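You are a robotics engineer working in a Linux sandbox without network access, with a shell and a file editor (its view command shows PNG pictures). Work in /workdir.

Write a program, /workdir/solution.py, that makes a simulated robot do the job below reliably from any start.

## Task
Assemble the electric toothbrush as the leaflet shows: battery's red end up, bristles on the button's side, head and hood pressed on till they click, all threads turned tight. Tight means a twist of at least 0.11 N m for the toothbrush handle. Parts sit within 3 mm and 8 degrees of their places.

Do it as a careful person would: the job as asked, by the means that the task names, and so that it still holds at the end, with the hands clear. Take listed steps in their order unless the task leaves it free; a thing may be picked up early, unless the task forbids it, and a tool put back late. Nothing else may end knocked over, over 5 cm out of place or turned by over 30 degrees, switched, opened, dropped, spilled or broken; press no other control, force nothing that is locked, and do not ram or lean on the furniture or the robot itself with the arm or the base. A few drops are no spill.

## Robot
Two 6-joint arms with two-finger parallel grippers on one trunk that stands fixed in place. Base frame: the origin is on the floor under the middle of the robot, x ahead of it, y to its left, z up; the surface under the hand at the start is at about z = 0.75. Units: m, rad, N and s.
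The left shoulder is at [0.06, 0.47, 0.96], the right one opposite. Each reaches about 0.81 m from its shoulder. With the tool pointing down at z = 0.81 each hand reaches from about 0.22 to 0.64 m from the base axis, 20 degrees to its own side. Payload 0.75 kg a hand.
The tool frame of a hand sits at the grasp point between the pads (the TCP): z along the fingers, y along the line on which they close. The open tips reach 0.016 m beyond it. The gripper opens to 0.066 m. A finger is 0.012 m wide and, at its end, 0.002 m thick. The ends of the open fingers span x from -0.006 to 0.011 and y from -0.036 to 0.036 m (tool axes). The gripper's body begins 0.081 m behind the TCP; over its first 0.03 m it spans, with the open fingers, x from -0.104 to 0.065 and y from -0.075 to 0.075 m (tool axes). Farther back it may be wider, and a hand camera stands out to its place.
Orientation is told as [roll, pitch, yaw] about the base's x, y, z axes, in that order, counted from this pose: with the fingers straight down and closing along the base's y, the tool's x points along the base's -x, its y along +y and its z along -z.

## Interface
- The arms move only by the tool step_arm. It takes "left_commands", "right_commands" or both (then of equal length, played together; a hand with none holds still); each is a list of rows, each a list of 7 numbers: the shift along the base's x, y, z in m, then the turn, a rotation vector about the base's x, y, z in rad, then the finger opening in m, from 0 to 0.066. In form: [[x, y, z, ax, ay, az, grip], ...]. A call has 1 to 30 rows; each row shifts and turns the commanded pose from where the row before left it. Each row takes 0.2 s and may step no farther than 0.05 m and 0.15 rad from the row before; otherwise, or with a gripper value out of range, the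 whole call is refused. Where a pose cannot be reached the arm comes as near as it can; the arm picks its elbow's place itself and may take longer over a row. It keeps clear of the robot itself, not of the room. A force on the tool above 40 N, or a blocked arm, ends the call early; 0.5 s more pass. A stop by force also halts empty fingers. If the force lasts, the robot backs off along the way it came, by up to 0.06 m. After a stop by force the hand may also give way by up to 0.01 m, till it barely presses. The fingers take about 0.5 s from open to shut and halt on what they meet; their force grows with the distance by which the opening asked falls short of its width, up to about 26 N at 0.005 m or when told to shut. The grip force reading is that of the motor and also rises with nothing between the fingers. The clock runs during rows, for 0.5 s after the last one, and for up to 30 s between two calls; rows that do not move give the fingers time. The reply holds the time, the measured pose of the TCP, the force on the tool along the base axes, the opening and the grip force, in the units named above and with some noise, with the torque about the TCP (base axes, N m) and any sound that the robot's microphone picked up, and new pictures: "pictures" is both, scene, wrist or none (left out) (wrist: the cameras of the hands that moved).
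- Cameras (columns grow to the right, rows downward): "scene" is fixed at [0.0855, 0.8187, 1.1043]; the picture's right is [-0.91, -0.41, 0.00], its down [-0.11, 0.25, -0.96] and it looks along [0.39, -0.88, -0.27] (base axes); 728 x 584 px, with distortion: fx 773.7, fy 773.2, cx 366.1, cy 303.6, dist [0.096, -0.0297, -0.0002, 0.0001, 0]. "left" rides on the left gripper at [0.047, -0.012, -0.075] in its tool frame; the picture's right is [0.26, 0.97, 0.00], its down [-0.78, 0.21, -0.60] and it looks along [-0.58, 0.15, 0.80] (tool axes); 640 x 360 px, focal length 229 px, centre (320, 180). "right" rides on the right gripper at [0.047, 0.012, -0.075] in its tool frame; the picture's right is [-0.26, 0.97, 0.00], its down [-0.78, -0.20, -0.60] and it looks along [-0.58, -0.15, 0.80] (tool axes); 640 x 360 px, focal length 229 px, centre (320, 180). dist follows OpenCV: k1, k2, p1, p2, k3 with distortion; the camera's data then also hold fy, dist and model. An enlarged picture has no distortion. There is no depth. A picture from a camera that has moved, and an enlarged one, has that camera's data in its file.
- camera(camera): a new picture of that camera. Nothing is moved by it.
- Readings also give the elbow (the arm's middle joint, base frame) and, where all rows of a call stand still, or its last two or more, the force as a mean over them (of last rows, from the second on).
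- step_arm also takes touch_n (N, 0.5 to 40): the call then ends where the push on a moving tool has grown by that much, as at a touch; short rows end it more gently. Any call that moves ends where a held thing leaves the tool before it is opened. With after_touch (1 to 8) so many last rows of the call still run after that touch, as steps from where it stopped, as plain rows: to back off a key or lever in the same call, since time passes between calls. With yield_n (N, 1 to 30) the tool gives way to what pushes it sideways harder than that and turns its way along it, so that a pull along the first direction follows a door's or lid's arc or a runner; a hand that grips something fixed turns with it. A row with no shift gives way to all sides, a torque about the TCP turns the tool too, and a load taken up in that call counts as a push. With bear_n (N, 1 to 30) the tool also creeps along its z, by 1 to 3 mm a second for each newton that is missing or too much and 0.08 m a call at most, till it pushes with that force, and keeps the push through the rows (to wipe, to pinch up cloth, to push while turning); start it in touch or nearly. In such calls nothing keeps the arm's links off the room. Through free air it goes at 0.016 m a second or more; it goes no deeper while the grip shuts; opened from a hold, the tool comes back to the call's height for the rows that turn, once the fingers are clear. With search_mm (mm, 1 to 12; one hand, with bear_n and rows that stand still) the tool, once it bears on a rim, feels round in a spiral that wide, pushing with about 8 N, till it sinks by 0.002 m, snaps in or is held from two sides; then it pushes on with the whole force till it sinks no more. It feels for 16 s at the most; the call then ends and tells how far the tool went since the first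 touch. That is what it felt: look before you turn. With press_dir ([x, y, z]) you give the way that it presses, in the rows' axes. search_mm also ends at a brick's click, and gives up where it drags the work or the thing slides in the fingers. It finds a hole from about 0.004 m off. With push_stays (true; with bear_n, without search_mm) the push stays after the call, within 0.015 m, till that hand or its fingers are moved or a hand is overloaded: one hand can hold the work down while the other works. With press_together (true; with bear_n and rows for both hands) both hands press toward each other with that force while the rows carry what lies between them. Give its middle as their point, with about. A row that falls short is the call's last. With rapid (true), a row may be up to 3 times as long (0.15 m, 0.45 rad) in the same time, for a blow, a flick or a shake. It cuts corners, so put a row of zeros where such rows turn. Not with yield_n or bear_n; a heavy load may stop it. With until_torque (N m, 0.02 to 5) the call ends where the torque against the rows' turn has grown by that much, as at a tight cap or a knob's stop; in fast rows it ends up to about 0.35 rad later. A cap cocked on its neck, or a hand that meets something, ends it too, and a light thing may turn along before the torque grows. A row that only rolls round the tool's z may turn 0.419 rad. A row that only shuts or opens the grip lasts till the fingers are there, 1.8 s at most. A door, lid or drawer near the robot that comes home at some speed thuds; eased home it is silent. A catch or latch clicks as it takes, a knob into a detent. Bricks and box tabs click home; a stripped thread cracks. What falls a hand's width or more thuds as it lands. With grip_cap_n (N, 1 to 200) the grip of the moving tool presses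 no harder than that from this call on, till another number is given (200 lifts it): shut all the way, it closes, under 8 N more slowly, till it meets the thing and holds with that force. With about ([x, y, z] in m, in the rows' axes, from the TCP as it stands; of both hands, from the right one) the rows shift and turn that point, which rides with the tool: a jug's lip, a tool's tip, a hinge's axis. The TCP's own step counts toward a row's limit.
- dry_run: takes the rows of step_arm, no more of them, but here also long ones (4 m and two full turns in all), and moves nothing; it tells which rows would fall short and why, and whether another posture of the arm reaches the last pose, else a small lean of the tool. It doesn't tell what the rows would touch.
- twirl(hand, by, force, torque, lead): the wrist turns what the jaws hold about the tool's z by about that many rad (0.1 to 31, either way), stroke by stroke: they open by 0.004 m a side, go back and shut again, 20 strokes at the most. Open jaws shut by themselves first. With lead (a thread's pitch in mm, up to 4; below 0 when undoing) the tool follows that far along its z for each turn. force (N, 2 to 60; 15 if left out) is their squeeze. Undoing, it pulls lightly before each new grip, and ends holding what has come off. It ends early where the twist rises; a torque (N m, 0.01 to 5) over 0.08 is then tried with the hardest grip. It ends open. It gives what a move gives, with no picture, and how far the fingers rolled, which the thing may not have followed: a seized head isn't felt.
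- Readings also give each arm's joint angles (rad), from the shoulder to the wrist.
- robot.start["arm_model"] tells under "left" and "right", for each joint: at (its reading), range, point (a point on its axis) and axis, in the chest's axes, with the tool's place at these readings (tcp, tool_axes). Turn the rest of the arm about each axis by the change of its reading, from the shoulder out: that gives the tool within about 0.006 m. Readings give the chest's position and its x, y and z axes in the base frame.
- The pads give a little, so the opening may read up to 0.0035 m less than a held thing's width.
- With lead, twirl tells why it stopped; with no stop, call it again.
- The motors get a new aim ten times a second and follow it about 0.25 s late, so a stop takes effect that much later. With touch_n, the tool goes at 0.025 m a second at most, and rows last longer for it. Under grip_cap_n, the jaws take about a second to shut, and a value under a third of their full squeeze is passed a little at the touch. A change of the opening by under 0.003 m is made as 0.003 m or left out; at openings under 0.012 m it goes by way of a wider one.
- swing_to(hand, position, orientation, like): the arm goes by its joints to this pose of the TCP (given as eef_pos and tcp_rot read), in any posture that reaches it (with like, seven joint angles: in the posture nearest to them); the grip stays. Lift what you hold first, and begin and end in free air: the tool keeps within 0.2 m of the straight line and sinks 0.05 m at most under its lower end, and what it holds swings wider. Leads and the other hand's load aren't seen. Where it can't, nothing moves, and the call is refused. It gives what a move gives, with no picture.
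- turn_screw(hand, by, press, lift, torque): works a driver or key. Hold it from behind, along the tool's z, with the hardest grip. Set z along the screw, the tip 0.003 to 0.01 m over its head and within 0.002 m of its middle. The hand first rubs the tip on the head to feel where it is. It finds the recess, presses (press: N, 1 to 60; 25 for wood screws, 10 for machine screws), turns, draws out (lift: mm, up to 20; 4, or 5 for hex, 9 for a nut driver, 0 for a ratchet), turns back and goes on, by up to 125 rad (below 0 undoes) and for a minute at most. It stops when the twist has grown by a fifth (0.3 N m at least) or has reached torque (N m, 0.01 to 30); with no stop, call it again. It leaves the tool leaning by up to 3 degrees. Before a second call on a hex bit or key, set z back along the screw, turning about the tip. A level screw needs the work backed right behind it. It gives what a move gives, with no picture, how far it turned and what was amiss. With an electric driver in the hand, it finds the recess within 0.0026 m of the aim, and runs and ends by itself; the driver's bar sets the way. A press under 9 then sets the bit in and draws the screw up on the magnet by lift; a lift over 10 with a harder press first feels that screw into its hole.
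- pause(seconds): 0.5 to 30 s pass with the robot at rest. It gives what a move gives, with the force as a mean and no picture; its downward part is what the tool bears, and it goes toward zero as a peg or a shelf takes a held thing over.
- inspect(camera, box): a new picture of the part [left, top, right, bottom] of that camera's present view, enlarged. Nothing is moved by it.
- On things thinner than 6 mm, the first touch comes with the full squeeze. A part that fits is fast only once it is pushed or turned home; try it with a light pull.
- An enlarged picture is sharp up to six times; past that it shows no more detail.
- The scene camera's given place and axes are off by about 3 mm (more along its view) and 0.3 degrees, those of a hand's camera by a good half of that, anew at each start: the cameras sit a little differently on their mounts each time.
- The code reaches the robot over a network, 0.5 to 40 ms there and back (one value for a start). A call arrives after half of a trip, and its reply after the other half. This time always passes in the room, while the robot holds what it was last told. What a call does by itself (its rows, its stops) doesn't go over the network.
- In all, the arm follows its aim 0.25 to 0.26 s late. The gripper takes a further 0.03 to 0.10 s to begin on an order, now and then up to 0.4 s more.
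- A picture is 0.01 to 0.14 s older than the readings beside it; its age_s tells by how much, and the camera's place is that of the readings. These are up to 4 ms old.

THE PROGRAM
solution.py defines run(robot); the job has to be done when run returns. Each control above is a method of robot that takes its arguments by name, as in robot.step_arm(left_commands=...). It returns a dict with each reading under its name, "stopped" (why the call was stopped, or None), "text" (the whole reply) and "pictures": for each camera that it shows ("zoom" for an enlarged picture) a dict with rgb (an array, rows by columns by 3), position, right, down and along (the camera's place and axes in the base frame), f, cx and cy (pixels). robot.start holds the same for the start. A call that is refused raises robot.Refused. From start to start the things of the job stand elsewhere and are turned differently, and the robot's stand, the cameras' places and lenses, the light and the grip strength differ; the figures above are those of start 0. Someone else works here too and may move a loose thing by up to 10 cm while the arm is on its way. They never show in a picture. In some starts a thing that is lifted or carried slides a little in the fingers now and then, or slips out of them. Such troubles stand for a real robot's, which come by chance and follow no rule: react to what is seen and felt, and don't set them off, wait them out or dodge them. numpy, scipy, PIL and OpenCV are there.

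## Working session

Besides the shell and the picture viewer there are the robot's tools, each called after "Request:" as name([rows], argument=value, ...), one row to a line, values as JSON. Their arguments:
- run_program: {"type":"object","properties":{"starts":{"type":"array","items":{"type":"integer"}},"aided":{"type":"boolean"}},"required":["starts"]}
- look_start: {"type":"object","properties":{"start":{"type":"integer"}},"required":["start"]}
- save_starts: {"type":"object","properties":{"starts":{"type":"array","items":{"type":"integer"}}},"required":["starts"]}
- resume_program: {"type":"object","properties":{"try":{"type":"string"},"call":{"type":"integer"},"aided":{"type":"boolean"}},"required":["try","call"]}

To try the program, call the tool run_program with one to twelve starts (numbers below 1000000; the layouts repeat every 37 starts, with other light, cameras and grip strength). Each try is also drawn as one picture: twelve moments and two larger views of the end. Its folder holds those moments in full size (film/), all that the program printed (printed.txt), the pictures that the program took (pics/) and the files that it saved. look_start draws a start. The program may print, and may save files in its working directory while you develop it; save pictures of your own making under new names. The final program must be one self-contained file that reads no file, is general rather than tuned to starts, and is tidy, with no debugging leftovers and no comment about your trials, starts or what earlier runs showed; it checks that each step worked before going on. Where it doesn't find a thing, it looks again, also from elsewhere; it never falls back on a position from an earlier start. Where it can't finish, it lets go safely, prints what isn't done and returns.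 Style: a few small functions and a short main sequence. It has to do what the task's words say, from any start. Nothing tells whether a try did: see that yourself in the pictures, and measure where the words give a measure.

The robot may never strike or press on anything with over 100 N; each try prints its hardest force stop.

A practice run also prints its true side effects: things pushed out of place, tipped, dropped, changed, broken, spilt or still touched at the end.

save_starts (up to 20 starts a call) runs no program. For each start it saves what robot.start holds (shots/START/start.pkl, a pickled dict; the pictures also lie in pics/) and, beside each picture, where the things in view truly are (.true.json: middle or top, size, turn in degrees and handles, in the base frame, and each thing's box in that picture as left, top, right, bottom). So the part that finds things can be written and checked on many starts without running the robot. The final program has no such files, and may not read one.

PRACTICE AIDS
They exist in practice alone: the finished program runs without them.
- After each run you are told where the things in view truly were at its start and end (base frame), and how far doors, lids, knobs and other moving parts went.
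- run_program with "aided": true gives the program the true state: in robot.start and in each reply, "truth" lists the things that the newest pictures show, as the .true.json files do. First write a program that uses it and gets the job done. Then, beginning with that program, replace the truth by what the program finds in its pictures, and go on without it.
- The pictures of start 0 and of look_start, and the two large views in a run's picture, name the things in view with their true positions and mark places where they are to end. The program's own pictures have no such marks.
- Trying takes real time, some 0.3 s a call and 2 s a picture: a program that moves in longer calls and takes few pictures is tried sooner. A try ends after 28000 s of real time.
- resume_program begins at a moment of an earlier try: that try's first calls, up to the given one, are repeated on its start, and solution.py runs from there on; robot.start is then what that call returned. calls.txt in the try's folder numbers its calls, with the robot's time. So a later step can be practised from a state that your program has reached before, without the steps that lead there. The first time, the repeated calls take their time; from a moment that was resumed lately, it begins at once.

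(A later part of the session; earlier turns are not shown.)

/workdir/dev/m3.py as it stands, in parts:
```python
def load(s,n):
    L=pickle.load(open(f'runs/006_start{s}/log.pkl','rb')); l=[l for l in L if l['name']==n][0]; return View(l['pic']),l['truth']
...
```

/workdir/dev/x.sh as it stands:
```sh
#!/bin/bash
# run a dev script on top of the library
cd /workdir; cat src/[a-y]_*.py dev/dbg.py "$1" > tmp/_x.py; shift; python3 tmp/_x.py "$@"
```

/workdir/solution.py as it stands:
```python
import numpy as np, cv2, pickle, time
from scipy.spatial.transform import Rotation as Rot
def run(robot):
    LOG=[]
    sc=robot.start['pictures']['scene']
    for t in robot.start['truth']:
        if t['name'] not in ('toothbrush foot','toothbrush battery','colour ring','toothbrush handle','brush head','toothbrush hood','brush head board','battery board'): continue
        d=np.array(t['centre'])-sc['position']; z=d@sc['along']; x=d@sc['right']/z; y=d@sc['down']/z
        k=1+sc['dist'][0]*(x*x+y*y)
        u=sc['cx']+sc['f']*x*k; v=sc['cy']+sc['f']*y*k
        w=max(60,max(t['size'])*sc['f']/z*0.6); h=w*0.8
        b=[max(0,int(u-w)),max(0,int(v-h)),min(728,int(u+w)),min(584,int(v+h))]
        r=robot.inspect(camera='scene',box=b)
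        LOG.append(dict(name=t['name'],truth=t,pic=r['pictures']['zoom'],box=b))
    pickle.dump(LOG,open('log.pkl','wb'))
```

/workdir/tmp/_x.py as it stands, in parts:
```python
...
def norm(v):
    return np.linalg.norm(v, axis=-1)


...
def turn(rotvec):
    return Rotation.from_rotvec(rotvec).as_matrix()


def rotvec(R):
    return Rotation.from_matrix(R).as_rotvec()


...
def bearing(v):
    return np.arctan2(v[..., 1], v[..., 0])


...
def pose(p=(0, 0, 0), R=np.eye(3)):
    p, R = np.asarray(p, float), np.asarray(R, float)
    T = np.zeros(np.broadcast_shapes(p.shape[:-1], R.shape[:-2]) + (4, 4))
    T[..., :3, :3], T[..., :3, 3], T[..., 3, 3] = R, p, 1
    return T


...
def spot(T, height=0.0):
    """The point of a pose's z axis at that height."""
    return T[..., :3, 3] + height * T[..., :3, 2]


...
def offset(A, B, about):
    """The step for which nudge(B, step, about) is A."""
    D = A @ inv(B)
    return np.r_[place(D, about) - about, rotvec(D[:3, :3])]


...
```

View /workdir/tmp/a.png

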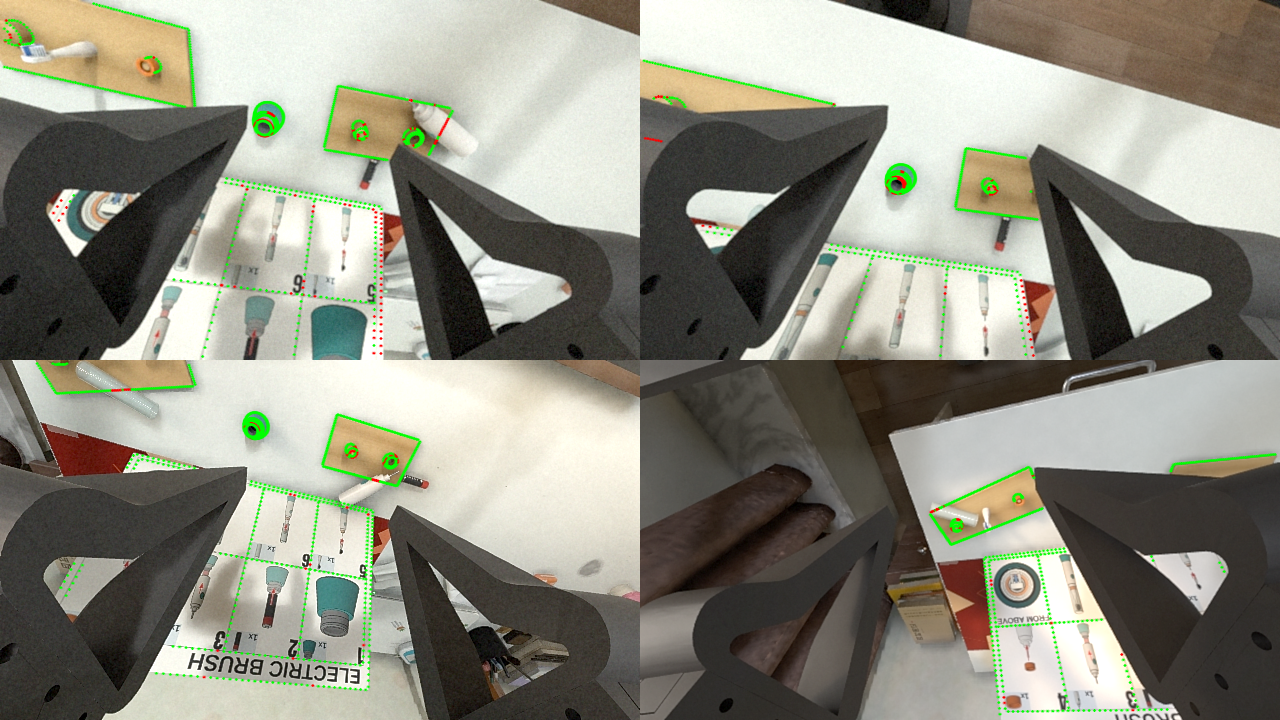

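```bash
cd /workdir; cat > src/d_kin.py <<'E'

# --------------------------------------------------------------- kinematics

TOOL_DOWN = np.diag([-1.0, 1.0, -1.0])
WRIST_TO_TOOL = np.array([[0.0, 0, 1], [0, 1, 0], [-1, 0, 0]])
UPPER_ARM, FOREARM, HAND = np.hypot(0.06, 0.3), 0.3, 0.1997
ELBOW_BEND = np.arctan2(0.06, 0.3)
LOW = np.array([-3.05, -1.81, 0.035, -3.05, -1.83, -3.05])
HIGH = np.array([3.05, 1.22, 3.1, 3.05, 2.19, 3.05])


def spin(axis, angles):
    angles = np.asarray(angles, float)
    return turn(angles.reshape(-1, 1) * axis).reshape(angles.shape + (3, 3))


class Chain:
    """The joints of one arm; the left arm mirrors the right."""

    def __init__(self, shoulder, mirror):
        self.shoulder, self.mirror = np.array(shoulder), mirror

    def frames(self, q):
        """The joints' axes and points, and the tool's pose."""
        q = np.asarray(q, float)
        waist = spin(Z, self.mirror * q[..., 0])
        lean = q[..., 1] + ELBOW_BEND
        elbow = self.shoulder + UPPER_ARM * (waist @ spin(Y, lean))[..., 2]
        forearm = waist @ spin(Y, q[..., 1] + q[..., 2] - np.pi / 2)
        wrist = elbow + FOREARM * forearm[..., 0]
        rolled = forearm @ spin(X, self.mirror * q[..., 3])
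        hand = rolled @ spin(Y, q[..., 4]) @ spin(X, self.mirror * q[..., 5])
        axes = [self.mirror * waist[..., 2], waist[..., 1], waist[..., 1],
                self.mirror * forearm[..., 0], rolled[..., 1], self.mirror * hand[..., 0]]
        points = [self.shoulder + 0 * elbow, self.shoulder + 0 * elbow, elbow, wrist, wrist, wrist]
        return np.stack(axes, -2), np.stack(points, -2), pose(wrist + HAND * hand[..., 0], hand @ WRIST_TO_TOOL)

    def tool(self, q):
        return self.frames(q)[2]

    def jacobian(self, q):
        axes, points, T = self.frames(q)
        return np.swapaxes(np.concatenate([np.cross(axes, T[..., None, :3, 3] - points), axes], -1), -1, -2)

    def solve(self, T, bend):
        """Joint angles for tool poses, with the wrist bent to that sign; NaN where out of reach."""
        d = spot(T, -HAND) - self.shoulder
        waist, far = bearing(d), norm(d)
        with np.errstate(invalid="ignore"):
            lift = np.arccos((UPPER_ARM ** 2 + far ** 2 - FOREARM ** 2) / (2 * UPPER_ARM * far))
            inner = np.arccos((UPPER_ARM ** 2 + FOREARM ** 2 - far ** 2) / (2 * UPPER_ARM * FOREARM))
        shoulder = np.arccos(d[..., 2] / far) - lift - ELBOW_BEND
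        elbow = np.pi - inner + ELBOW_BEND
        forearm = spin(Z, waist) @ spin(Y, np.nan_to_num(shoulder + elbow - np.pi / 2))
        M = np.swapaxes(forearm, -1, -2) @ T[..., :3, :3] @ WRIST_TO_TOOL.T
        pitch = bend * np.arccos(np.clip(M[..., 0, 0], -1, 1))
        roll = np.arctan2(bend * M[..., 1, 0], -bend * M[..., 2, 0])
        twist = np.arctan2(bend * M[..., 0, 1], bend * M[..., 0, 2])
        return np.stack([self.mirror * waist, shoulder, elbow, self.mirror * roll, pitch, self.mirror * twist], -1)

E
cat > dev/t.py <<'E'
L=pickle.load(open('runs/005_start0/log.pkl','rb'))
sts=[l['state'] for l in L]+[pickle.load(open(f'shots/{s}/start.pkl','rb')) for s in range(37)]
for h,m in(('left',-1),('right',1)):
    C=Chain([.06,-.47*m,.96],m); E=[];Q=[]
    for st in sts:
        q=np.array(st[h+'_joint angles'])[[0,1,3,4,5,6]]; H=pose(st[h+'_eef_pos'],Rotation.from_euler('xyz',st[h+'_tcp_rot']).as_matrix()@TOOL_DOWN)
        E.append(offset(C.tool(q),H,H[:3,3])); Q.append(C.solve(H,1)-q)
    print(np.mean(E,0)*1e3,np.std(E,0)*1e3,np.mean(Q,0)*1e3,np.std(Q,0)*1e3)
print(sts[-1]['arm_model']['left']['point'],sts[-5]['arm_model']['right']['point'])
E
dev/x.sh dev/t.py
cat > dev/e3.py <<'E'
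import pickle
def run(robot):
    LOG=[]; PICS=[]; rng=np.random.default_rng(1)
    st={'r':robot.start}; foot=np.array([t for t in robot.start['truth'] if t['name']=='toothbrush foot'][0]['centre'])
    CH={h:Chain([.06,-.47*m,.96],m) for h,m in(('left',-1),('right',1))}
    read=lambda r,h: pose(r[h+'_eef_pos'],Rotation.from_euler('xyz',r[h+'_tcp_rot']).as_matrix()@TOOL_DOWN)
    cmd={h:CH[h].solve(read(robot.start,h),1) for h in CH}
    slim=lambda r:{k:v for k,v in r.items() if k not in('pictures','truth','text')}
    def go(h,q,grip=0.066,tag=''):
        a,b=CH[h].tool(cmd[h]),CH[h].tool(q); n=int(max(norm(a[:3,3]-b[:3,3])/.03,np.abs(q-cmd[h]).max()/.08,norm(rotvec(a[:3,:3].T@b[:3,:3]))/.1))+1
        Ts=CH[h].tool(np.linspace(cmd[h],q,n+1)); rows=[[*offset(B,A,A[:3,3]).tolist(),grip] for A,B in zip(Ts,Ts[1:])]
        for i in range(0,n,30): r=robot.step_arm(**{h+'_commands':rows[i:i+30]})
        cmd[h]=q.copy(); st['r']=r; LOG.append((tag,h,q.copy(),slim(r)))
        if r['stopped']: print(tag,r['stopped'])
    def pause(h,s):
        r=robot.pause(seconds=s); st['r']=r; LOG.append(('pause',h,cmd[h].copy(),slim(r)))
    def pic(c,box=None):
        r=robot.inspect(camera=c,box=box) if box else robot.camera(camera=c)
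        PICS.append(dict(cam=c,pic=r['pictures']['zoom' if box else c],state=slim(st['r'])))
    pic('scene')
    go('right',np.array([0.3,-0.2,1.6,0,1.5,0.3]))
    h='left'; C=CH[h]
    def T(p,az,tilt,roll): return pose(p,turn(Z*az)@turn(-Y*tilt)@TOOL_DOWN@turn(Z*roll))
    p=foot+[-0.06,0.06,0.16]; az=bearing(p-C.shoulder)
    for roll in (0,1.5,2.8,1.5,0,-1.5,-2.8,-1.5,0):
        go(h,C.solve(T(p,az,0,roll),1),tag='roll'); pic(h)
    pause(h,2);pause(h,5);pause(h,10); pic(h)
    q0=cmd[h].copy()
    for k in [1]*6+[-1]*9+[1]*3:
        go(h,cmd[h]+k*np.array([.003,.006,-.006,.004,.004,.004]),tag='small')
    pic(h)
    for dp,a,t in [((0,.12,0),0,0),((-.08,0,0),0,0),((0,-.12,0),0,.1),((0,0,.1),0,0),((-.05,0,0),0,-.3),((0,0,0),1,.4),((0,0,0),-.6,.4),((0,0,0),0,.4),((0,-.05,-.04),0,.9),((0,-.05,-.04),0,1.3),((0,-.05,-.04),0,1.57),((0,-.05,-.04),.5,1.4),((0,-.05,-.04),-.5,1.4),((0,-.05,0),0,1.3),((0,0,0),0,0)]:
        P=p+dp; G=T(P,bearing(P-C.shoulder)+a,t,0); q=min((C.solve(G,b) for b in(1,-1)),key=lambda q:abs(q[3]))
        go(h,q,tag='far'); pic(h)
    pickle.dump((LOG,PICS),open('log.pkl','wb'))
E
cat src/[a-y]_*.py dev/e3.py > solution.py
```

```text
[ 0.179 -0.266 -0.091  0.143  0.739 -0.588] [0.287 0.268 0.351 0.991 1.058 1.094] [ 0.036 -1.611  2.022 -0.39  -1.02   0.642] [0.643 0.902 1.324 0.828 1.172 1.016]
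[ 0.231  0.324 -0.144 -0.379  0.82   1.061] [0.267 0.255 0.262 0.948 0.955 0.961] [ 0.072 -2.165  2.757 -0.386 -1.428  1.14 ] [0.589 0.715 1.046 0.812 1.09  0.891]
[[0.06, 0.47, -0.048], [0.06, 0.47, 0.0], [0.06, 0.47, 0.0], [0.0596, 0.4701, 0.3059], [0.2439, 0.3925, 0.2998], [0.336, 0.3537, 0.2967], [0.3348, 0.3544, 0.192]] [[0.06, -0.47, -0.048], [0.06, -0.47, 0.0], [0.06, -0.47, 0.0], [0.1885, -0.3401, 0.2453], [0.328, -0.1991, 0.2191], [0.3977, -0.1286, 0.206], [0.3964, -0.1299, 0.1013]]
```

Request:
run_program(starts=[3,7,4], aided=true)

```text
start 3: the program ran to its end; ended at 105 s after 73 calls; force stops 0; side effects: none; picture: runs/007_start3/film.png
truly, at the start (base frame, m): toothbrush foot middle [0.426, 0.099, 0.768], turned -104.0 degrees; toothbrush battery middle [0.436, 0.271, 0.783], turned 30.0 degrees; colour ring middle [0.402, 0.02, 0.77], turned -89.0 degrees; toothbrush handle middle [0.475, 0.217, 0.763], turned -101.0 degrees; brush head middle [0.403, -0.04, 0.79], turned -89.0 degrees; toothbrush hood middle [0.417, -0.167, 0.762], turned 175.0 degrees; brush head board middle [0.403, -0.04, 0.762], turned -89.0 degrees; battery board middle [0.388, 0.245, 0.767], turned -108.0 degrees; toothbrush leaflet middle [0.614, 0.075, 0.883], turned -90.0 degrees; right desk drawer middle [0.44, 0.097, 0.649], slid to 0.0 (shut 0.0, open 0.35); hand soap bottle middle [0.784, -0.093, 0.828], turned -132.0 degrees
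truly, at the end (base frame, m): toothbrush foot middle [0.426, 0.099, 0.768], turned -104.0 degrees; toothbrush battery middle [0.436, 0.271, 0.783], turned 30.0 degrees; colour ring middle [0.402, 0.02, 0.77], turned -89.0 degrees; toothbrush handle middle [0.475, 0.217, 0.763], turned -101.0 degrees; brush head middle [0.403, -0.04, 0.79], turned -89.0 degrees; toothbrush hood middle [0.417, -0.167, 0.762], turned 175.0 degrees; battery board middle [0.388, 0.245, 0.767], turned -108.0 degrees; brush head board middle [0.403, -0.04, 0.762], turned -89.0 degrees; toothbrush leaflet middle [0.614, 0.075, 0.883], turned -90.0 degrees; right desk drawer middle [0.44, 0.097, 0.649], slid to 0.0 (shut 0.0, open 0.35); crumpled tissue middle [0.672, 0.419, 0.757], its own corners [[0.605, 0.432, 0.76], [0.658, 0.355, 0.758], [0.738, 0.399, 0.756], [0.703, 0.486, 0.755]], 74% lying open
truly, parts that move: right desk drawer slides from 0 (shut) to 350 (open) mm: 0 at the start, 0 to 0 on the way, 0 at the end

start 7: the program ran to its end; ended at 117 s after 73 calls; force stops 0; side effects: none; picture: runs/007_start7/film.png
truly, at the start (base frame, m): toothbrush foot middle [0.443, 0.164, 0.768], turned -86.0 degrees; toothbrush battery middle [0.37, 0.334, 0.775], turned 123.0 degrees; colour ring middle [0.397, 0.032, 0.77], turned -82.0 degrees; toothbrush handle middle [0.468, 0.259, 0.77], turned -67.0 degrees; brush head middle [0.405, -0.027, 0.79], turned -82.0 degrees; toothbrush hood middle [0.414, -0.087, 0.8], turned -82.0 degrees; brush head board middle [0.405, -0.027, 0.762], turned -82.0 degrees; battery board middle [0.42, 0.3, 0.767], turned -90.0 degrees; toothbrush leaflet middle [0.615, 0.14, 0.883], turned -90.0 degrees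; right desk drawer middle [0.44, 0.147, 0.649], slid to 0.0 (shut 0.0, open 0.35); crumpled tissue middle [0.672, 0.469, 0.757], its own corners [[0.605, 0.482, 0.76], [0.658, 0.405, 0.758], [0.738, 0.449, 0.756], [0.703, 0.536, 0.755]], 74% lying open
truly, at the end (base frame, m): toothbrush foot middle [0.443, 0.164, 0.768], turned -86.0 degrees; toothbrush battery middle [0.37, 0.334, 0.775], turned 123.0 degrees; colour ring middle [0.397, 0.032, 0.77], turned -82.0 degrees; toothbrush handle middle [0.468, 0.259, 0.77], turned -67.0 degrees; brush head middle [0.405, -0.027, 0.79], turned -82.0 degrees; toothbrush hood middle [0.414, -0.087, 0.8], turned -82.0 degrees; battery board middle [0.42, 0.3, 0.767], turned -90.0 degrees; toothbrush leaflet middle [0.615, 0.14, 0.883], turned -90.0 degrees; right desk drawer middle [0.44, 0.147, 0.649], slid to 0.0 (shut 0.0, open 0.35); brush head board middle [0.405, -0.027, 0.762], turned -82.0 degrees; crumpled tissue middle [0.672, 0.469, 0.757], its own corners [[0.605, 0.482, 0.76], [0.658, 0.405, 0.758], [0.738, 0.449, 0.756], [0.703, 0.536, 0.755]], 74% lying open
truly, parts that move: right desk drawer slides from 0 (shut) to 350 (open) mm: 0 at the start, 0 to 0 on the way, 0 at the end

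start 4: the program ran to its end; ended at 111 s after 73 calls; force stops 0; side effects: none; picture: runs/007_start4/film.png
truly, at the start (base frame, m): toothbrush foot middle [0.5, 0.147, 0.768], turned -79.0 degrees; toothbrush battery middle [0.448, 0.22, 0.775], turned -171.0 degrees; colour ring middle [0.489, -0.011, 0.77], turned -102.0 degrees; toothbrush handle middle [0.444, 0.366, 0.771], turned -78.0 degrees; brush head middle [0.476, -0.07, 0.79], turned -102.0 degrees; toothbrush hood middle [0.59, -0.175, 0.762], turned -43.0 degrees; battery board middle [0.47, 0.3, 0.767], turned -90.0 degrees; brush head board middle [0.477, -0.07, 0.762], turned -102.0 degrees; toothbrush leaflet middle [0.665, 0.14, 0.883], turned -90.0 degrees; right desk drawer middle [0.49, 0.147, 0.649], slid to 0.0 (shut 0.0, open 0.35)
truly, at the end (base frame, m): toothbrush foot middle [0.5, 0.147, 0.768], turned -79.0 degrees; toothbrush battery middle [0.448, 0.22, 0.775], turned -171.0 degrees; colour ring middle [0.489, -0.011, 0.77], turned -102.0 degrees; toothbrush handle middle [0.444, 0.366, 0.771], turned -78.0 degrees; brush head middle [0.476, -0.07, 0.79], turned -102.0 degrees; toothbrush hood middle [0.59, -0.175, 0.762], turned -43.0 degrees; toothbrush leaflet middle [0.665, 0.14, 0.883], turned -90.0 degrees; battery board middle [0.47, 0.3, 0.767], turned -90.0 degrees; right desk drawer middle [0.49, 0.147, 0.649], slid to 0.0 (shut 0.0, open 0.35); brush head board middle [0.477, -0.07, 0.762], turned -102.0 degrees; pointed cap middle [0.827, 0.085, 0.841], turned -90.0 degrees; saline bottle middle [0.827, 0.085, 0.787], turned -90.0 degrees; round cap middle [0.834, 0.05, 0.829], turned -82.0 degrees; cooling lotion bottle middle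 [0.834, 0.05, 0.788], turned -82.0 degrees; hand soap pump middle [0.826, -0.036, 0.937], slid to -0.0 (shut 0.0, open 0.013); hand soap bottle collar middle [0.834, -0.043, 0.836], turned -132.0 degrees
truly, parts that move: right desk drawer slides from 0 (shut) to 350 (open) mm: 0 at the start, 0 to 0 on the way, 0 at the end; hand soap pump slides from 0 (shut) to 13 (open) mm: -0 at the start, -0 to -0 on the way, -0 at the end
```

```bash
cd /workdir; sed -i 's/np.hypot(0.06, 0.3)/np.hypot(0.0595, 0.3)/; s/np.arctan2(0.06, 0.3)/np.arctan2(0.0595, 0.3)/' src/d_kin.py; cat > dev/t.py <<'E'
C=Chain([.06,.47,.96],-1)
read=lambda r,h: pose(r[h+'_eef_pos'],Rotation.from_euler('xyz',r[h+'_tcp_rot']).as_matrix()@TOOL_DOWN)
np.set_printoptions(precision=1,linewidth=220)
for s in (3,7,4):
    LOG,P=pickle.load(open(f'runs/007_start{s}/log.pkl','rb')); D=[]
    for tag,h,qc,r in LOG:
        if h!='left': continue
        qr=np.array(r[h+'_joint angles'])[[0,1,3,4,5,6]]; q=C.solve(read(r,h),np.sign(qr[4])); tau=C.jacobian(q).T@np.r_[r[h+'_force'],r[h+'_moment']]
        D.append((qc-q,tau,q))
        if s==3: print(tag.ljust(5),'%5.1f'%r['time_s'],'e',(qc-q)*1e3,'tau*10',tau*10,'q',np.array2string(q,precision=2))
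    e,t,q=map(np.array,zip(*D))
    for j in range(6):
        A=np.c_[t[:,j],np.ones(len(t))]; c=np.linalg.lstsq(A,e[:,j]*1e3,rcond=None)[0]; print(s,j,c,'res',np.std(A@c-e[:,j]*1e3).round(2),'range',e[:,j].min()*1e3//.1/10,e[:,j].max()*1e3//.1/10)
E
dev/x.sh dev/t.py
```

```text
roll    4.8 e [  7.1   5.3   6.5 -12.7  -8.8   5.6] tau*10 [ -2.1 -15.1 -11.4  -1.7   0.5  -0.4] q [ 0.79  0.32  1.57  0.01  1.25 -0.01]
roll    9.1 e [  7.3 -11.2  17.7 -13.7 -35.7   3.1] tau*10 [ 3.  -1.5 11.5  2.8  9.2  0.8] q [ 0.79  0.34  1.56  0.01  1.28 -1.5 ]
roll   13.1 e [  0.1 -16.   26.4   7.  -47.  -14. ] tau*10 [-4.1  0.5 13.3 -0.8 11.1  0.2] q [ 0.79  0.34  1.55 -0.01  1.29 -2.79]
roll   17.1 e [  4.2 -15.   24.3 -13.2 -37.7  16.8] tau*10 [ -6.6  -7.7 -12.7  -2.4  -3.8   0. ] q [ 0.79  0.34  1.55  0.01  1.28 -1.52]
roll   21.5 e [  6.5 -13.   -4.4 -10.5   1.2  10.4] tau*10 [ -2.7  -2.6 -31.5  -0.8 -19.9  -0.1] q [ 0.79  0.34  1.58  0.01  1.24 -0.01]
roll   25.9 e [ -4.7 -11.1  -5.1  14.1  -1.9  -5. ] tau*10 [-0.4  7.9 -2.5 -1.1 -7.4 -0.3] q [ 0.8   0.34  1.58 -0.01  1.24  1.5 ]
roll   29.8 e [ -8.2 -11.9  13.1  20.  -31.6  -9.8] tau*10 [-3.5  3.1 11.3 -1.7  4.9 -0.7] q [ 0.8   0.34  1.56 -0.02  1.27  2.81]
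roll   33.8 e [ -7.  -11.    1.3  16.   -8.5 -12.9] tau*10 [ 5.7 10.2  6.4  1.7 -2.1 -0.1] q [ 0.8   0.34  1.58 -0.02  1.25  1.51]
roll   38.2 e [  4.8  -8.7  -6.7 -12.6  -1.6   9.3] tau*10 [-0.3 10.1  5.  -1.2  0.1  0. ] q [ 0.79  0.33  1.58  0.01  1.24 -0.01]
pause  40.8 e [  4.9  -7.8  -7.1 -12.6  -0.2   9.5] tau*10 [ 4.3  8.3 -2.1  1.  -4.2 -0.4] q [ 0.79  0.33  1.58  0.01  1.24 -0.01]
pause  46.3 e [  4.5  -7.1  -5.6 -12.6   0.6   9.1] tau*10 [-2.2  4.4 -4.6 -1.6 -4.5 -0.4] q [ 0.79  0.33  1.58  0.01  1.24 -0.01]
pause  56.8 e [  5.   -5.7  -4.6 -12.6  -0.8   9.6] tau*10 [ 1.1  2.5 -3.3  0.2 -3.1  0.1] q [ 0.79  0.33  1.58  0.01  1.24 -0.01]
small  57.6 e [  9.    0.2  -7.  -12.8  -3.4  13.8] tau*10 [ 2.6  7.2 22.7 -0.3 11.4 -0.5] q [ 0.79  0.33  1.58  0.02  1.25 -0.01]
small  58.4 e [ 7.8  6.  -8.8 -8.8 -3.3 17.5] tau*10 [ 0.6  5.8 29.8 -1.2 18.8 -0.3] q [ 0.79  0.33  1.57  0.02  1.25 -0.01]
small  59.1 e [  9.    8.  -10.1  -8.1   0.1  13.8] tau*10 [ 0.8  2.9 23.1 -1.2 15.3 -0.5] q [ 0.79  0.33  1.57  0.02  1.25 -0.  ]
small  59.8 e [  7.6  12.  -15.9  -6.3   4.   14. ] tau*10 [ 1.2 -0.  20.8 -0.9 15.4 -0.5] q [0.8  0.34 1.57 0.02 1.25 0.  ]
small  60.6 e [  9.   10.6 -16.2  -9.9   8.    9.9] tau*10 [-0.6  7.5 31.3 -2.3 17.5 -0.7] q [0.8  0.34 1.56 0.03 1.25 0.01]
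small  61.3 e [  8.5  11.8 -17.9  -8.1   6.7  10.9] tau*10 [-3.1  6.2 27.8 -3.3 15.8 -0.6] q [0.8  0.35 1.56 0.03 1.26 0.01]
small  62.1 e [  5.7   5.1  -9.8 -12.1  -0.7   7. ] tau*10 [ 5.6  3.5 21.9  1.  12.6 -0.2] q [0.8  0.35 1.56 0.03 1.26 0.01]
small  62.8 e [  5.   -0.8  -1.9 -15.1  -8.8   2.8] tau*10 [ 0.8  7.6 26.8  0.8 14.4  0.4] q [0.8  0.35 1.55 0.03 1.26 0.01]
small  63.5 e [  4.4  -6.8   0.  -15.6  -4.    8.4] tau*10 [  0.1  -6.5 -27.5   1.8 -15.1   0.5] q [0.8  0.35 1.56 0.03 1.26 0.  ]
small  64.3 e [  7.4 -12.3   5.2 -19.5  -7.9  10.5] tau*10 [  3.7  -4.  -27.6   3.  -17.3   0.2] q [ 0.79  0.35  1.56  0.03  1.26 -0.  ]
small  65.0 e [  7.5 -17.9   7.4 -18.2  -9.5   6.9] tau*10 [ -0.1   2.7 -25.    1.2 -19.2   0.2] q [ 0.79  0.35  1.56  0.02  1.25 -0.  ]
small  65.8 e [  6.9 -16.3   4.5 -22.   -9.4  14.4] tau*10 [  0.2   2.2 -31.9   1.9 -21.9   0.4] q [ 0.79  0.34  1.57  0.02  1.25 -0.01]
small  66.5 e [  5.5 -13.4  -2.4 -16.5  -2.4  11.1] tau*10 [ -1.4   2.7 -32.4   0.2 -23.   -0.1] q [ 0.78  0.33  1.59  0.01  1.24 -0.02]
small  67.2 e [  7.6 -16.9   1.5 -20.6  -4.8   6.2] tau*10 [  0.4   5.9 -21.8   1.7 -17.3   1.1] q [ 0.78  0.33  1.59  0.01  1.24 -0.01]
small  68.0 e [  6.2 -17.3   5.3 -19.2  -9.2  15. ] tau*10 [  3.2   0.1 -34.8   2.7 -23.3   0.7] q [ 0.78  0.32  1.59  0.01  1.24 -0.03]
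small  68.7 e [  8.4 -10.6  -3.  -15.3  -1.5  14.3] tau*10 [-0.7 12.8 -6.8  0.5 -9.9 -0.1] q [ 0.78  0.32  1.59  0.01  1.23 -0.02]
small  69.5 e [  8.3  -5.3  -8.4 -11.3   0.6  15.2] tau*10 [-1.5 11.1 13.5 -1.6  2.7 -0.3] q [ 0.78  0.32  1.59  0.01  1.24 -0.02]
small  70.2 e [  9.3   0.2  -8.1 -14.7  -1.3  14.6] tau*10 [ 0.1  8.9 21.6 -1.3  9.7 -0.3] q [ 0.78  0.32  1.59  0.01  1.24 -0.01]
far    71.8 e [  5.1 -11.7   8.  -13.1  -6.3  11.5] tau*10 [  1.7  -1.2 -29.8   1.6 -17.4   0.4] q [ 0.55  0.11  1.9   0.01  1.15 -0.01]
far    73.4 e [ 13.2   2.4  -2.2 -15.2  -2.3  13.8] tau*10 [-0.5  3.3 25.8 -1.4 15.2 -0.3] q [ 0.93  0.16  1.81  0.02  1.17 -0.01]
far    75.6 e [  7.1   1.4 -10.5 -13.1   3.   10.3] tau*10 [-3.4 10.8 33.7 -1.  22.   0.1] q [ 0.95  0.57  1.18  0.01  1.29 -0.01]
far    77.3 e [  7.5 -21.7   1.5 -13.9   9.1   8.4] tau*10 [  0.1  -3.5 -35.8   0.2 -28.2   0.4] q [ 0.79  0.29  1.33  0.01  1.54 -0.01]
far    78.7 e [  5.   17.3  -6.2 -12.3   0.8   5.8] tau*10 [ 1.9 -7.8 -6.5  0.6  0.3  0.1] q [ 0.88  0.4   1.47  0.01  1.56 -0.01]
far    82.9 e [  2.6 -12.7  -3.1   2.4   1.7   2.4] tau*10 [  8.1   1.4 -27.8  -0.8 -18.3   0.5] q [ 0.96  0.25  1.78 -0.44  1.01  1.37]
far    89.3 e [  7.6 -23.3  18.9 -11.9 -33.1  12.6] tau*10 [  1.1   1.8 -27.9   2.5 -16.1  -1. ] q [ 0.67  0.18  1.86  0.37  0.86 -0.94]
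far    92.3 e [ 15.3 -14.    3.5 -38.9  -8.1  44.5] tau*10 [ -4.6   4.6 -25.1  -0.7 -14.9   0.3] q [ 0.78  0.13  1.94  0.04  0.7  -0.04]
far    94.8 e [  30.8   40.1   71.5 -501.3 -238.3  515.2] tau*10 [ -7.6 -17.  -14.6  -0.5  -5.2  -0.5] q [ 0.84  0.17  2.15  0.5   0.04 -0.52]
far    95.6 e [  28.8  192.6  219.4 -470.9 -928.9  480. ] tau*10 [ -9.  -16.9 -13.3  -0.5  -5.   -0.5] q [ 0.84  0.18  2.15  0.47  0.03 -0.48]
far    97.4 e [   27.2   384.9   210.9  -597.7 -1378.    605.7] tau*10 [-11.1  -8.5  -9.4   0.3  -4.3   0.4] q [ 0.84  0.18  2.16  0.6   0.02 -0.61]
far    98.2 e [  331.4   311.2    79.9   276.4 -1143.6   310.1] tau*10 [-5.4 -1.1  6.  -0.4  1.4 -0.4] q [ 0.84  0.18  2.16  0.63  0.02 -0.64]
far    99.0 e [ -278.3   311.     79.3 -1519.  -1142.4   949. ] tau*10 [ 0.8 -3.9  7.3 -1.1  1.9 -1. ] q [ 0.84  0.18  2.16  0.61  0.02 -0.62]
far    99.8 e [  25.4   49.1  214.6 -621.6 -775.8  629.1] tau*10 [ 2.  -8.8  4.5 -0.6  0.7 -0.6] q [ 0.84  0.18  2.16  0.62  0.02 -0.63]
far   105.3 e [  10.8 -394.4  472.5   17.7 -584.     8.2] tau*10 [ 2.5  9.1 30.7  2.7 19.3 -0.2] q [ 0.78  0.72  1.1  -0.02  1.82 -0.01]
3 0 [-40.7   7.1] res 63.0 range -278.4 331.3
3 1 [-59.8  22.4] res 99.92 range -394.5 384.9
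3 2 [ 4.1 30.2] res 87.03 range -18.0 472.4
3 3 [181.7 -84.4] res 268.69 range -1519.0 276.3
3 4 [ -17.4 -146.4] res 347.48 range -1378.0 9.0
3 5 [-1430.9    72.4] res 196.38 range -14.0 949.0
7 0 [-11.2   6. ] res 11.27 range -16.2 62.9
7 1 [-10.1  17. ] res 76.48 range -150.4 294.2
7 2 [ 2.1 13.2] res 41.76 range -29.2 237.8
7 3 [-141.7  -14.2] res 61.78 range -297.0 238.6
7 4 [-19.7 -82.3] res 163.57 range -575.4 7.7
7 5 [-618.7    4.9] res 75.42 range -335.2 308.0
4 0 [-29.8   5.2] res 14.75 range -62.8 91.6
4 1 [-43.7  24.1] res 60.73 range -23.5 306.9
4 2 [-6.9 10.5] res 66.8 range -261.4 252.2
4 3 [-86.4 113.9] res 652.04 range -677.1 3058.1
4 4 [-22.8 -51.7] res 364.68 range -870.9 1903.6
4 5 [-7344.4   -66.3] res 592.31 range -3061.2 747.7
```

```bash
cd /workdir; cat runs/007_start*/printed.txt; tail -22 runs/007_start3/calls.txt; cat > dev/t.py <<'E'
np.set_printoptions(precision=2,linewidth=220)
for s in (3,7,4):
    LOG,P=pickle.load(open(f'runs/007_start{s}/log.pkl','rb'))
    for tag,h,qc,r in LOG[-9:]:
        print(s,r['time_s'],qc,np.array(r[h+'_joint angles'])[[0,1,3,4,5,6]],{k:v for k,v in r.items() if not k.startswith(('left_','right_','chest','time','left joints','stopped'))})
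E
dev/x.sh dev/t.py
```

```text
52 78.7 s step_arm
53 78.8 s camera
54 82.9 s step_arm
55 82.9 s camera
56 89.3 s step_arm
57 89.3 s camera
58 92.3 s step_arm
59 92.3 s camera
60 94.8 s step_arm
61 94.9 s camera
62 95.6 s step_arm
63 95.7 s camera
64 97.4 s step_arm
65 97.5 s camera
66 98.2 s step_arm
67 98.2 s camera
68 99.0 s step_arm
69 99.0 s camera
70 99.8 s step_arm
71 99.8 s camera
72 105.3 s step_arm
73 105.4 s camera
3 89.3 [ 0.68  0.16  1.88  0.35  0.83 -0.92] [ 0.67  0.18  1.86  0.37  0.86 -0.94] {}
3 92.3 [ 0.79  0.11  1.94 -0.    0.69  0.  ] [ 0.78  0.12  1.94  0.04  0.69 -0.04] {}
3 94.8 [ 0.87  0.21  2.22 -0.   -0.19  0.  ] [ 0.84  0.17  2.15  0.43  0.04 -0.45] {'left hand out of reach, approached as far as the arm can': "row 10 (row 10: the arm can't take that pose from this posture; short by 0.003 m and 0.035 rad)"}
3 95.6 [ 0.87  0.37  2.37 -0.   -0.9   0.  ] [ 0.84  0.18  2.15  0.47  0.03 -0.48] {'left hand out of reach, approached as far as the arm can': "row 1 (row 1: the arm can't take that pose from this posture; short by 0.003 m and 0.035 rad)"}
3 97.4 [ 0.87  0.56  2.37 -0.   -1.36  0.  ] [ 0.84  0.18  2.16  0.49  0.02 -0.5 ] {}
3 98.2 [ 1.17  0.49  2.24  0.91 -1.13 -0.33] [ 0.84  0.18  2.16  0.49  0.02 -0.5 ] {'left hand out of reach, approached as far as the arm can': "row 1 (row 1: the arm can't take that pose from this posture; short by 0.004 m and 0.052 rad)"}
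3 99.0 [ 0.56  0.49  2.24 -0.91 -1.13  0.33] [ 0.84  0.18  2.16  0.5   0.02 -0.5 ] {'left hand out of reach, approached as far as the arm can': "row 1 (row 1: the arm can't take that pose from this posture; short by 0.007 m and 0.035 rad)"}
3 99.8 [ 0.87  0.23  2.37 -0.   -0.76 -0.  ] [ 0.84  0.18  2.16  0.5   0.02 -0.51] {'left hand out of reach, approached as far as the arm can': "row 1 (row 1: the arm can't take that pose from this posture; short by 0.006 m and 0.052 rad)"}
3 105.3 [ 0.79  0.32  1.58 -0.    1.24  0.  ] [ 0.78  0.72  1.1  -0.02  1.83 -0.01] {}
7 89.7 [ 0.52  0.07  2.    0.37  0.8  -0.95] [ 0.52  0.09  1.99  0.38  0.83 -0.96] {}
7 92.6 [ 0.65  0.02  2.06 -0.    0.66 -0.  ] [ 0.65  0.04  2.06  0.02  0.66 -0.02] {}
7 95.2 [ 0.74  0.13  2.35 -0.   -0.24  0.  ] [ 0.71  0.09  2.27  0.24  0.02 -0.25] {'left hand out of reach, approached as far as the arm can': "row 10 (row 10: the arm can't take that pose from this posture; short by 0.003 m and 0.035 rad)"}
7 97.8 [ 0.74  0.32  2.5  -0.   -0.98  0.  ] [ 0.72  0.1   2.43 -0.   -0.4   0.01] {}
7 99.7 [ 0.74  0.54  2.49 -0.   -1.46  0.  ] [ 0.72  0.24  2.52  0.   -0.91  0.01] {}
7 102.7 [ 1.08  0.44  2.36  0.92 -1.18 -0.27] [ 1.02  0.24  2.36  1.15 -0.79 -0.58] {}
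7 107.8 [ 0.4   0.44  2.36 -0.92 -1.18  0.27] [ 0.41  0.23  2.35 -1.16 -0.79  0.6 ] {}
7 110.8 [ 0.74  0.16  2.5  -0.   -0.82  0.  ] [ 0.72 -0.    2.39 -0.01 -0.25  0.01] {}
7 116.6 [ 0.65  0.23  1.72 -0.    1.19  0.  ] [ 0.64  0.38  1.48 -0.02  1.57  0.01] {}
4 87.9 [ 0.5   0.23  1.77  0.34  0.86 -0.9 ] [ 0.49  0.26  1.76  0.36  0.88 -0.91] {}
4 90.8 [ 0.61  0.19  1.84  0.    0.72 -0.  ] [ 0.59  0.2   1.83  0.03  0.73 -0.04] {}
4 93.7 [ 0.69  0.26  2.15 -0.   -0.17  0.  ] [ 0.67  0.23  2.08  0.32  0.02 -0.32] {}
4 96.1 [ 0.69  0.4   2.3   0.   -0.86 -0.  ] [ 0.67  0.23  2.09  0.33  0.01 -0.33] {}
4 97.8 [ 0.69  0.58  2.3   0.   -1.31  0.  ] [ 0.68  0.27  2.24 -0.01 -0.45  0.01] {}
4 100.7 [ 0.98  0.52  2.17  0.9  -1.09 -0.36] [ 0.89  0.3   2.05  1.58 -0.54 -1.11] {}
4 105.8 [ 0.4   0.52  2.17 -0.9  -1.09  0.36] [ 0.46  0.3   2.05 -1.58 -0.55  1.11] {}
4 108.8 [ 0.69  0.27  2.3   0.   -0.73 -0.  ] [ 0.67  0.17  2.05 -3.05 -0.13  3.05] {}
4 110.9 [ 0.61  0.41  1.45 -0.    1.29  0.  ] [ 0.63  0.35  1.71 -3.06 -0.62  3.06] {'left hand out of reach, approached as far as the arm can': 'row 8 (row 8: joint 4, 6 at its end (1 is at the shoulder); short by 0.003 m and 0.07 rad)'}
```

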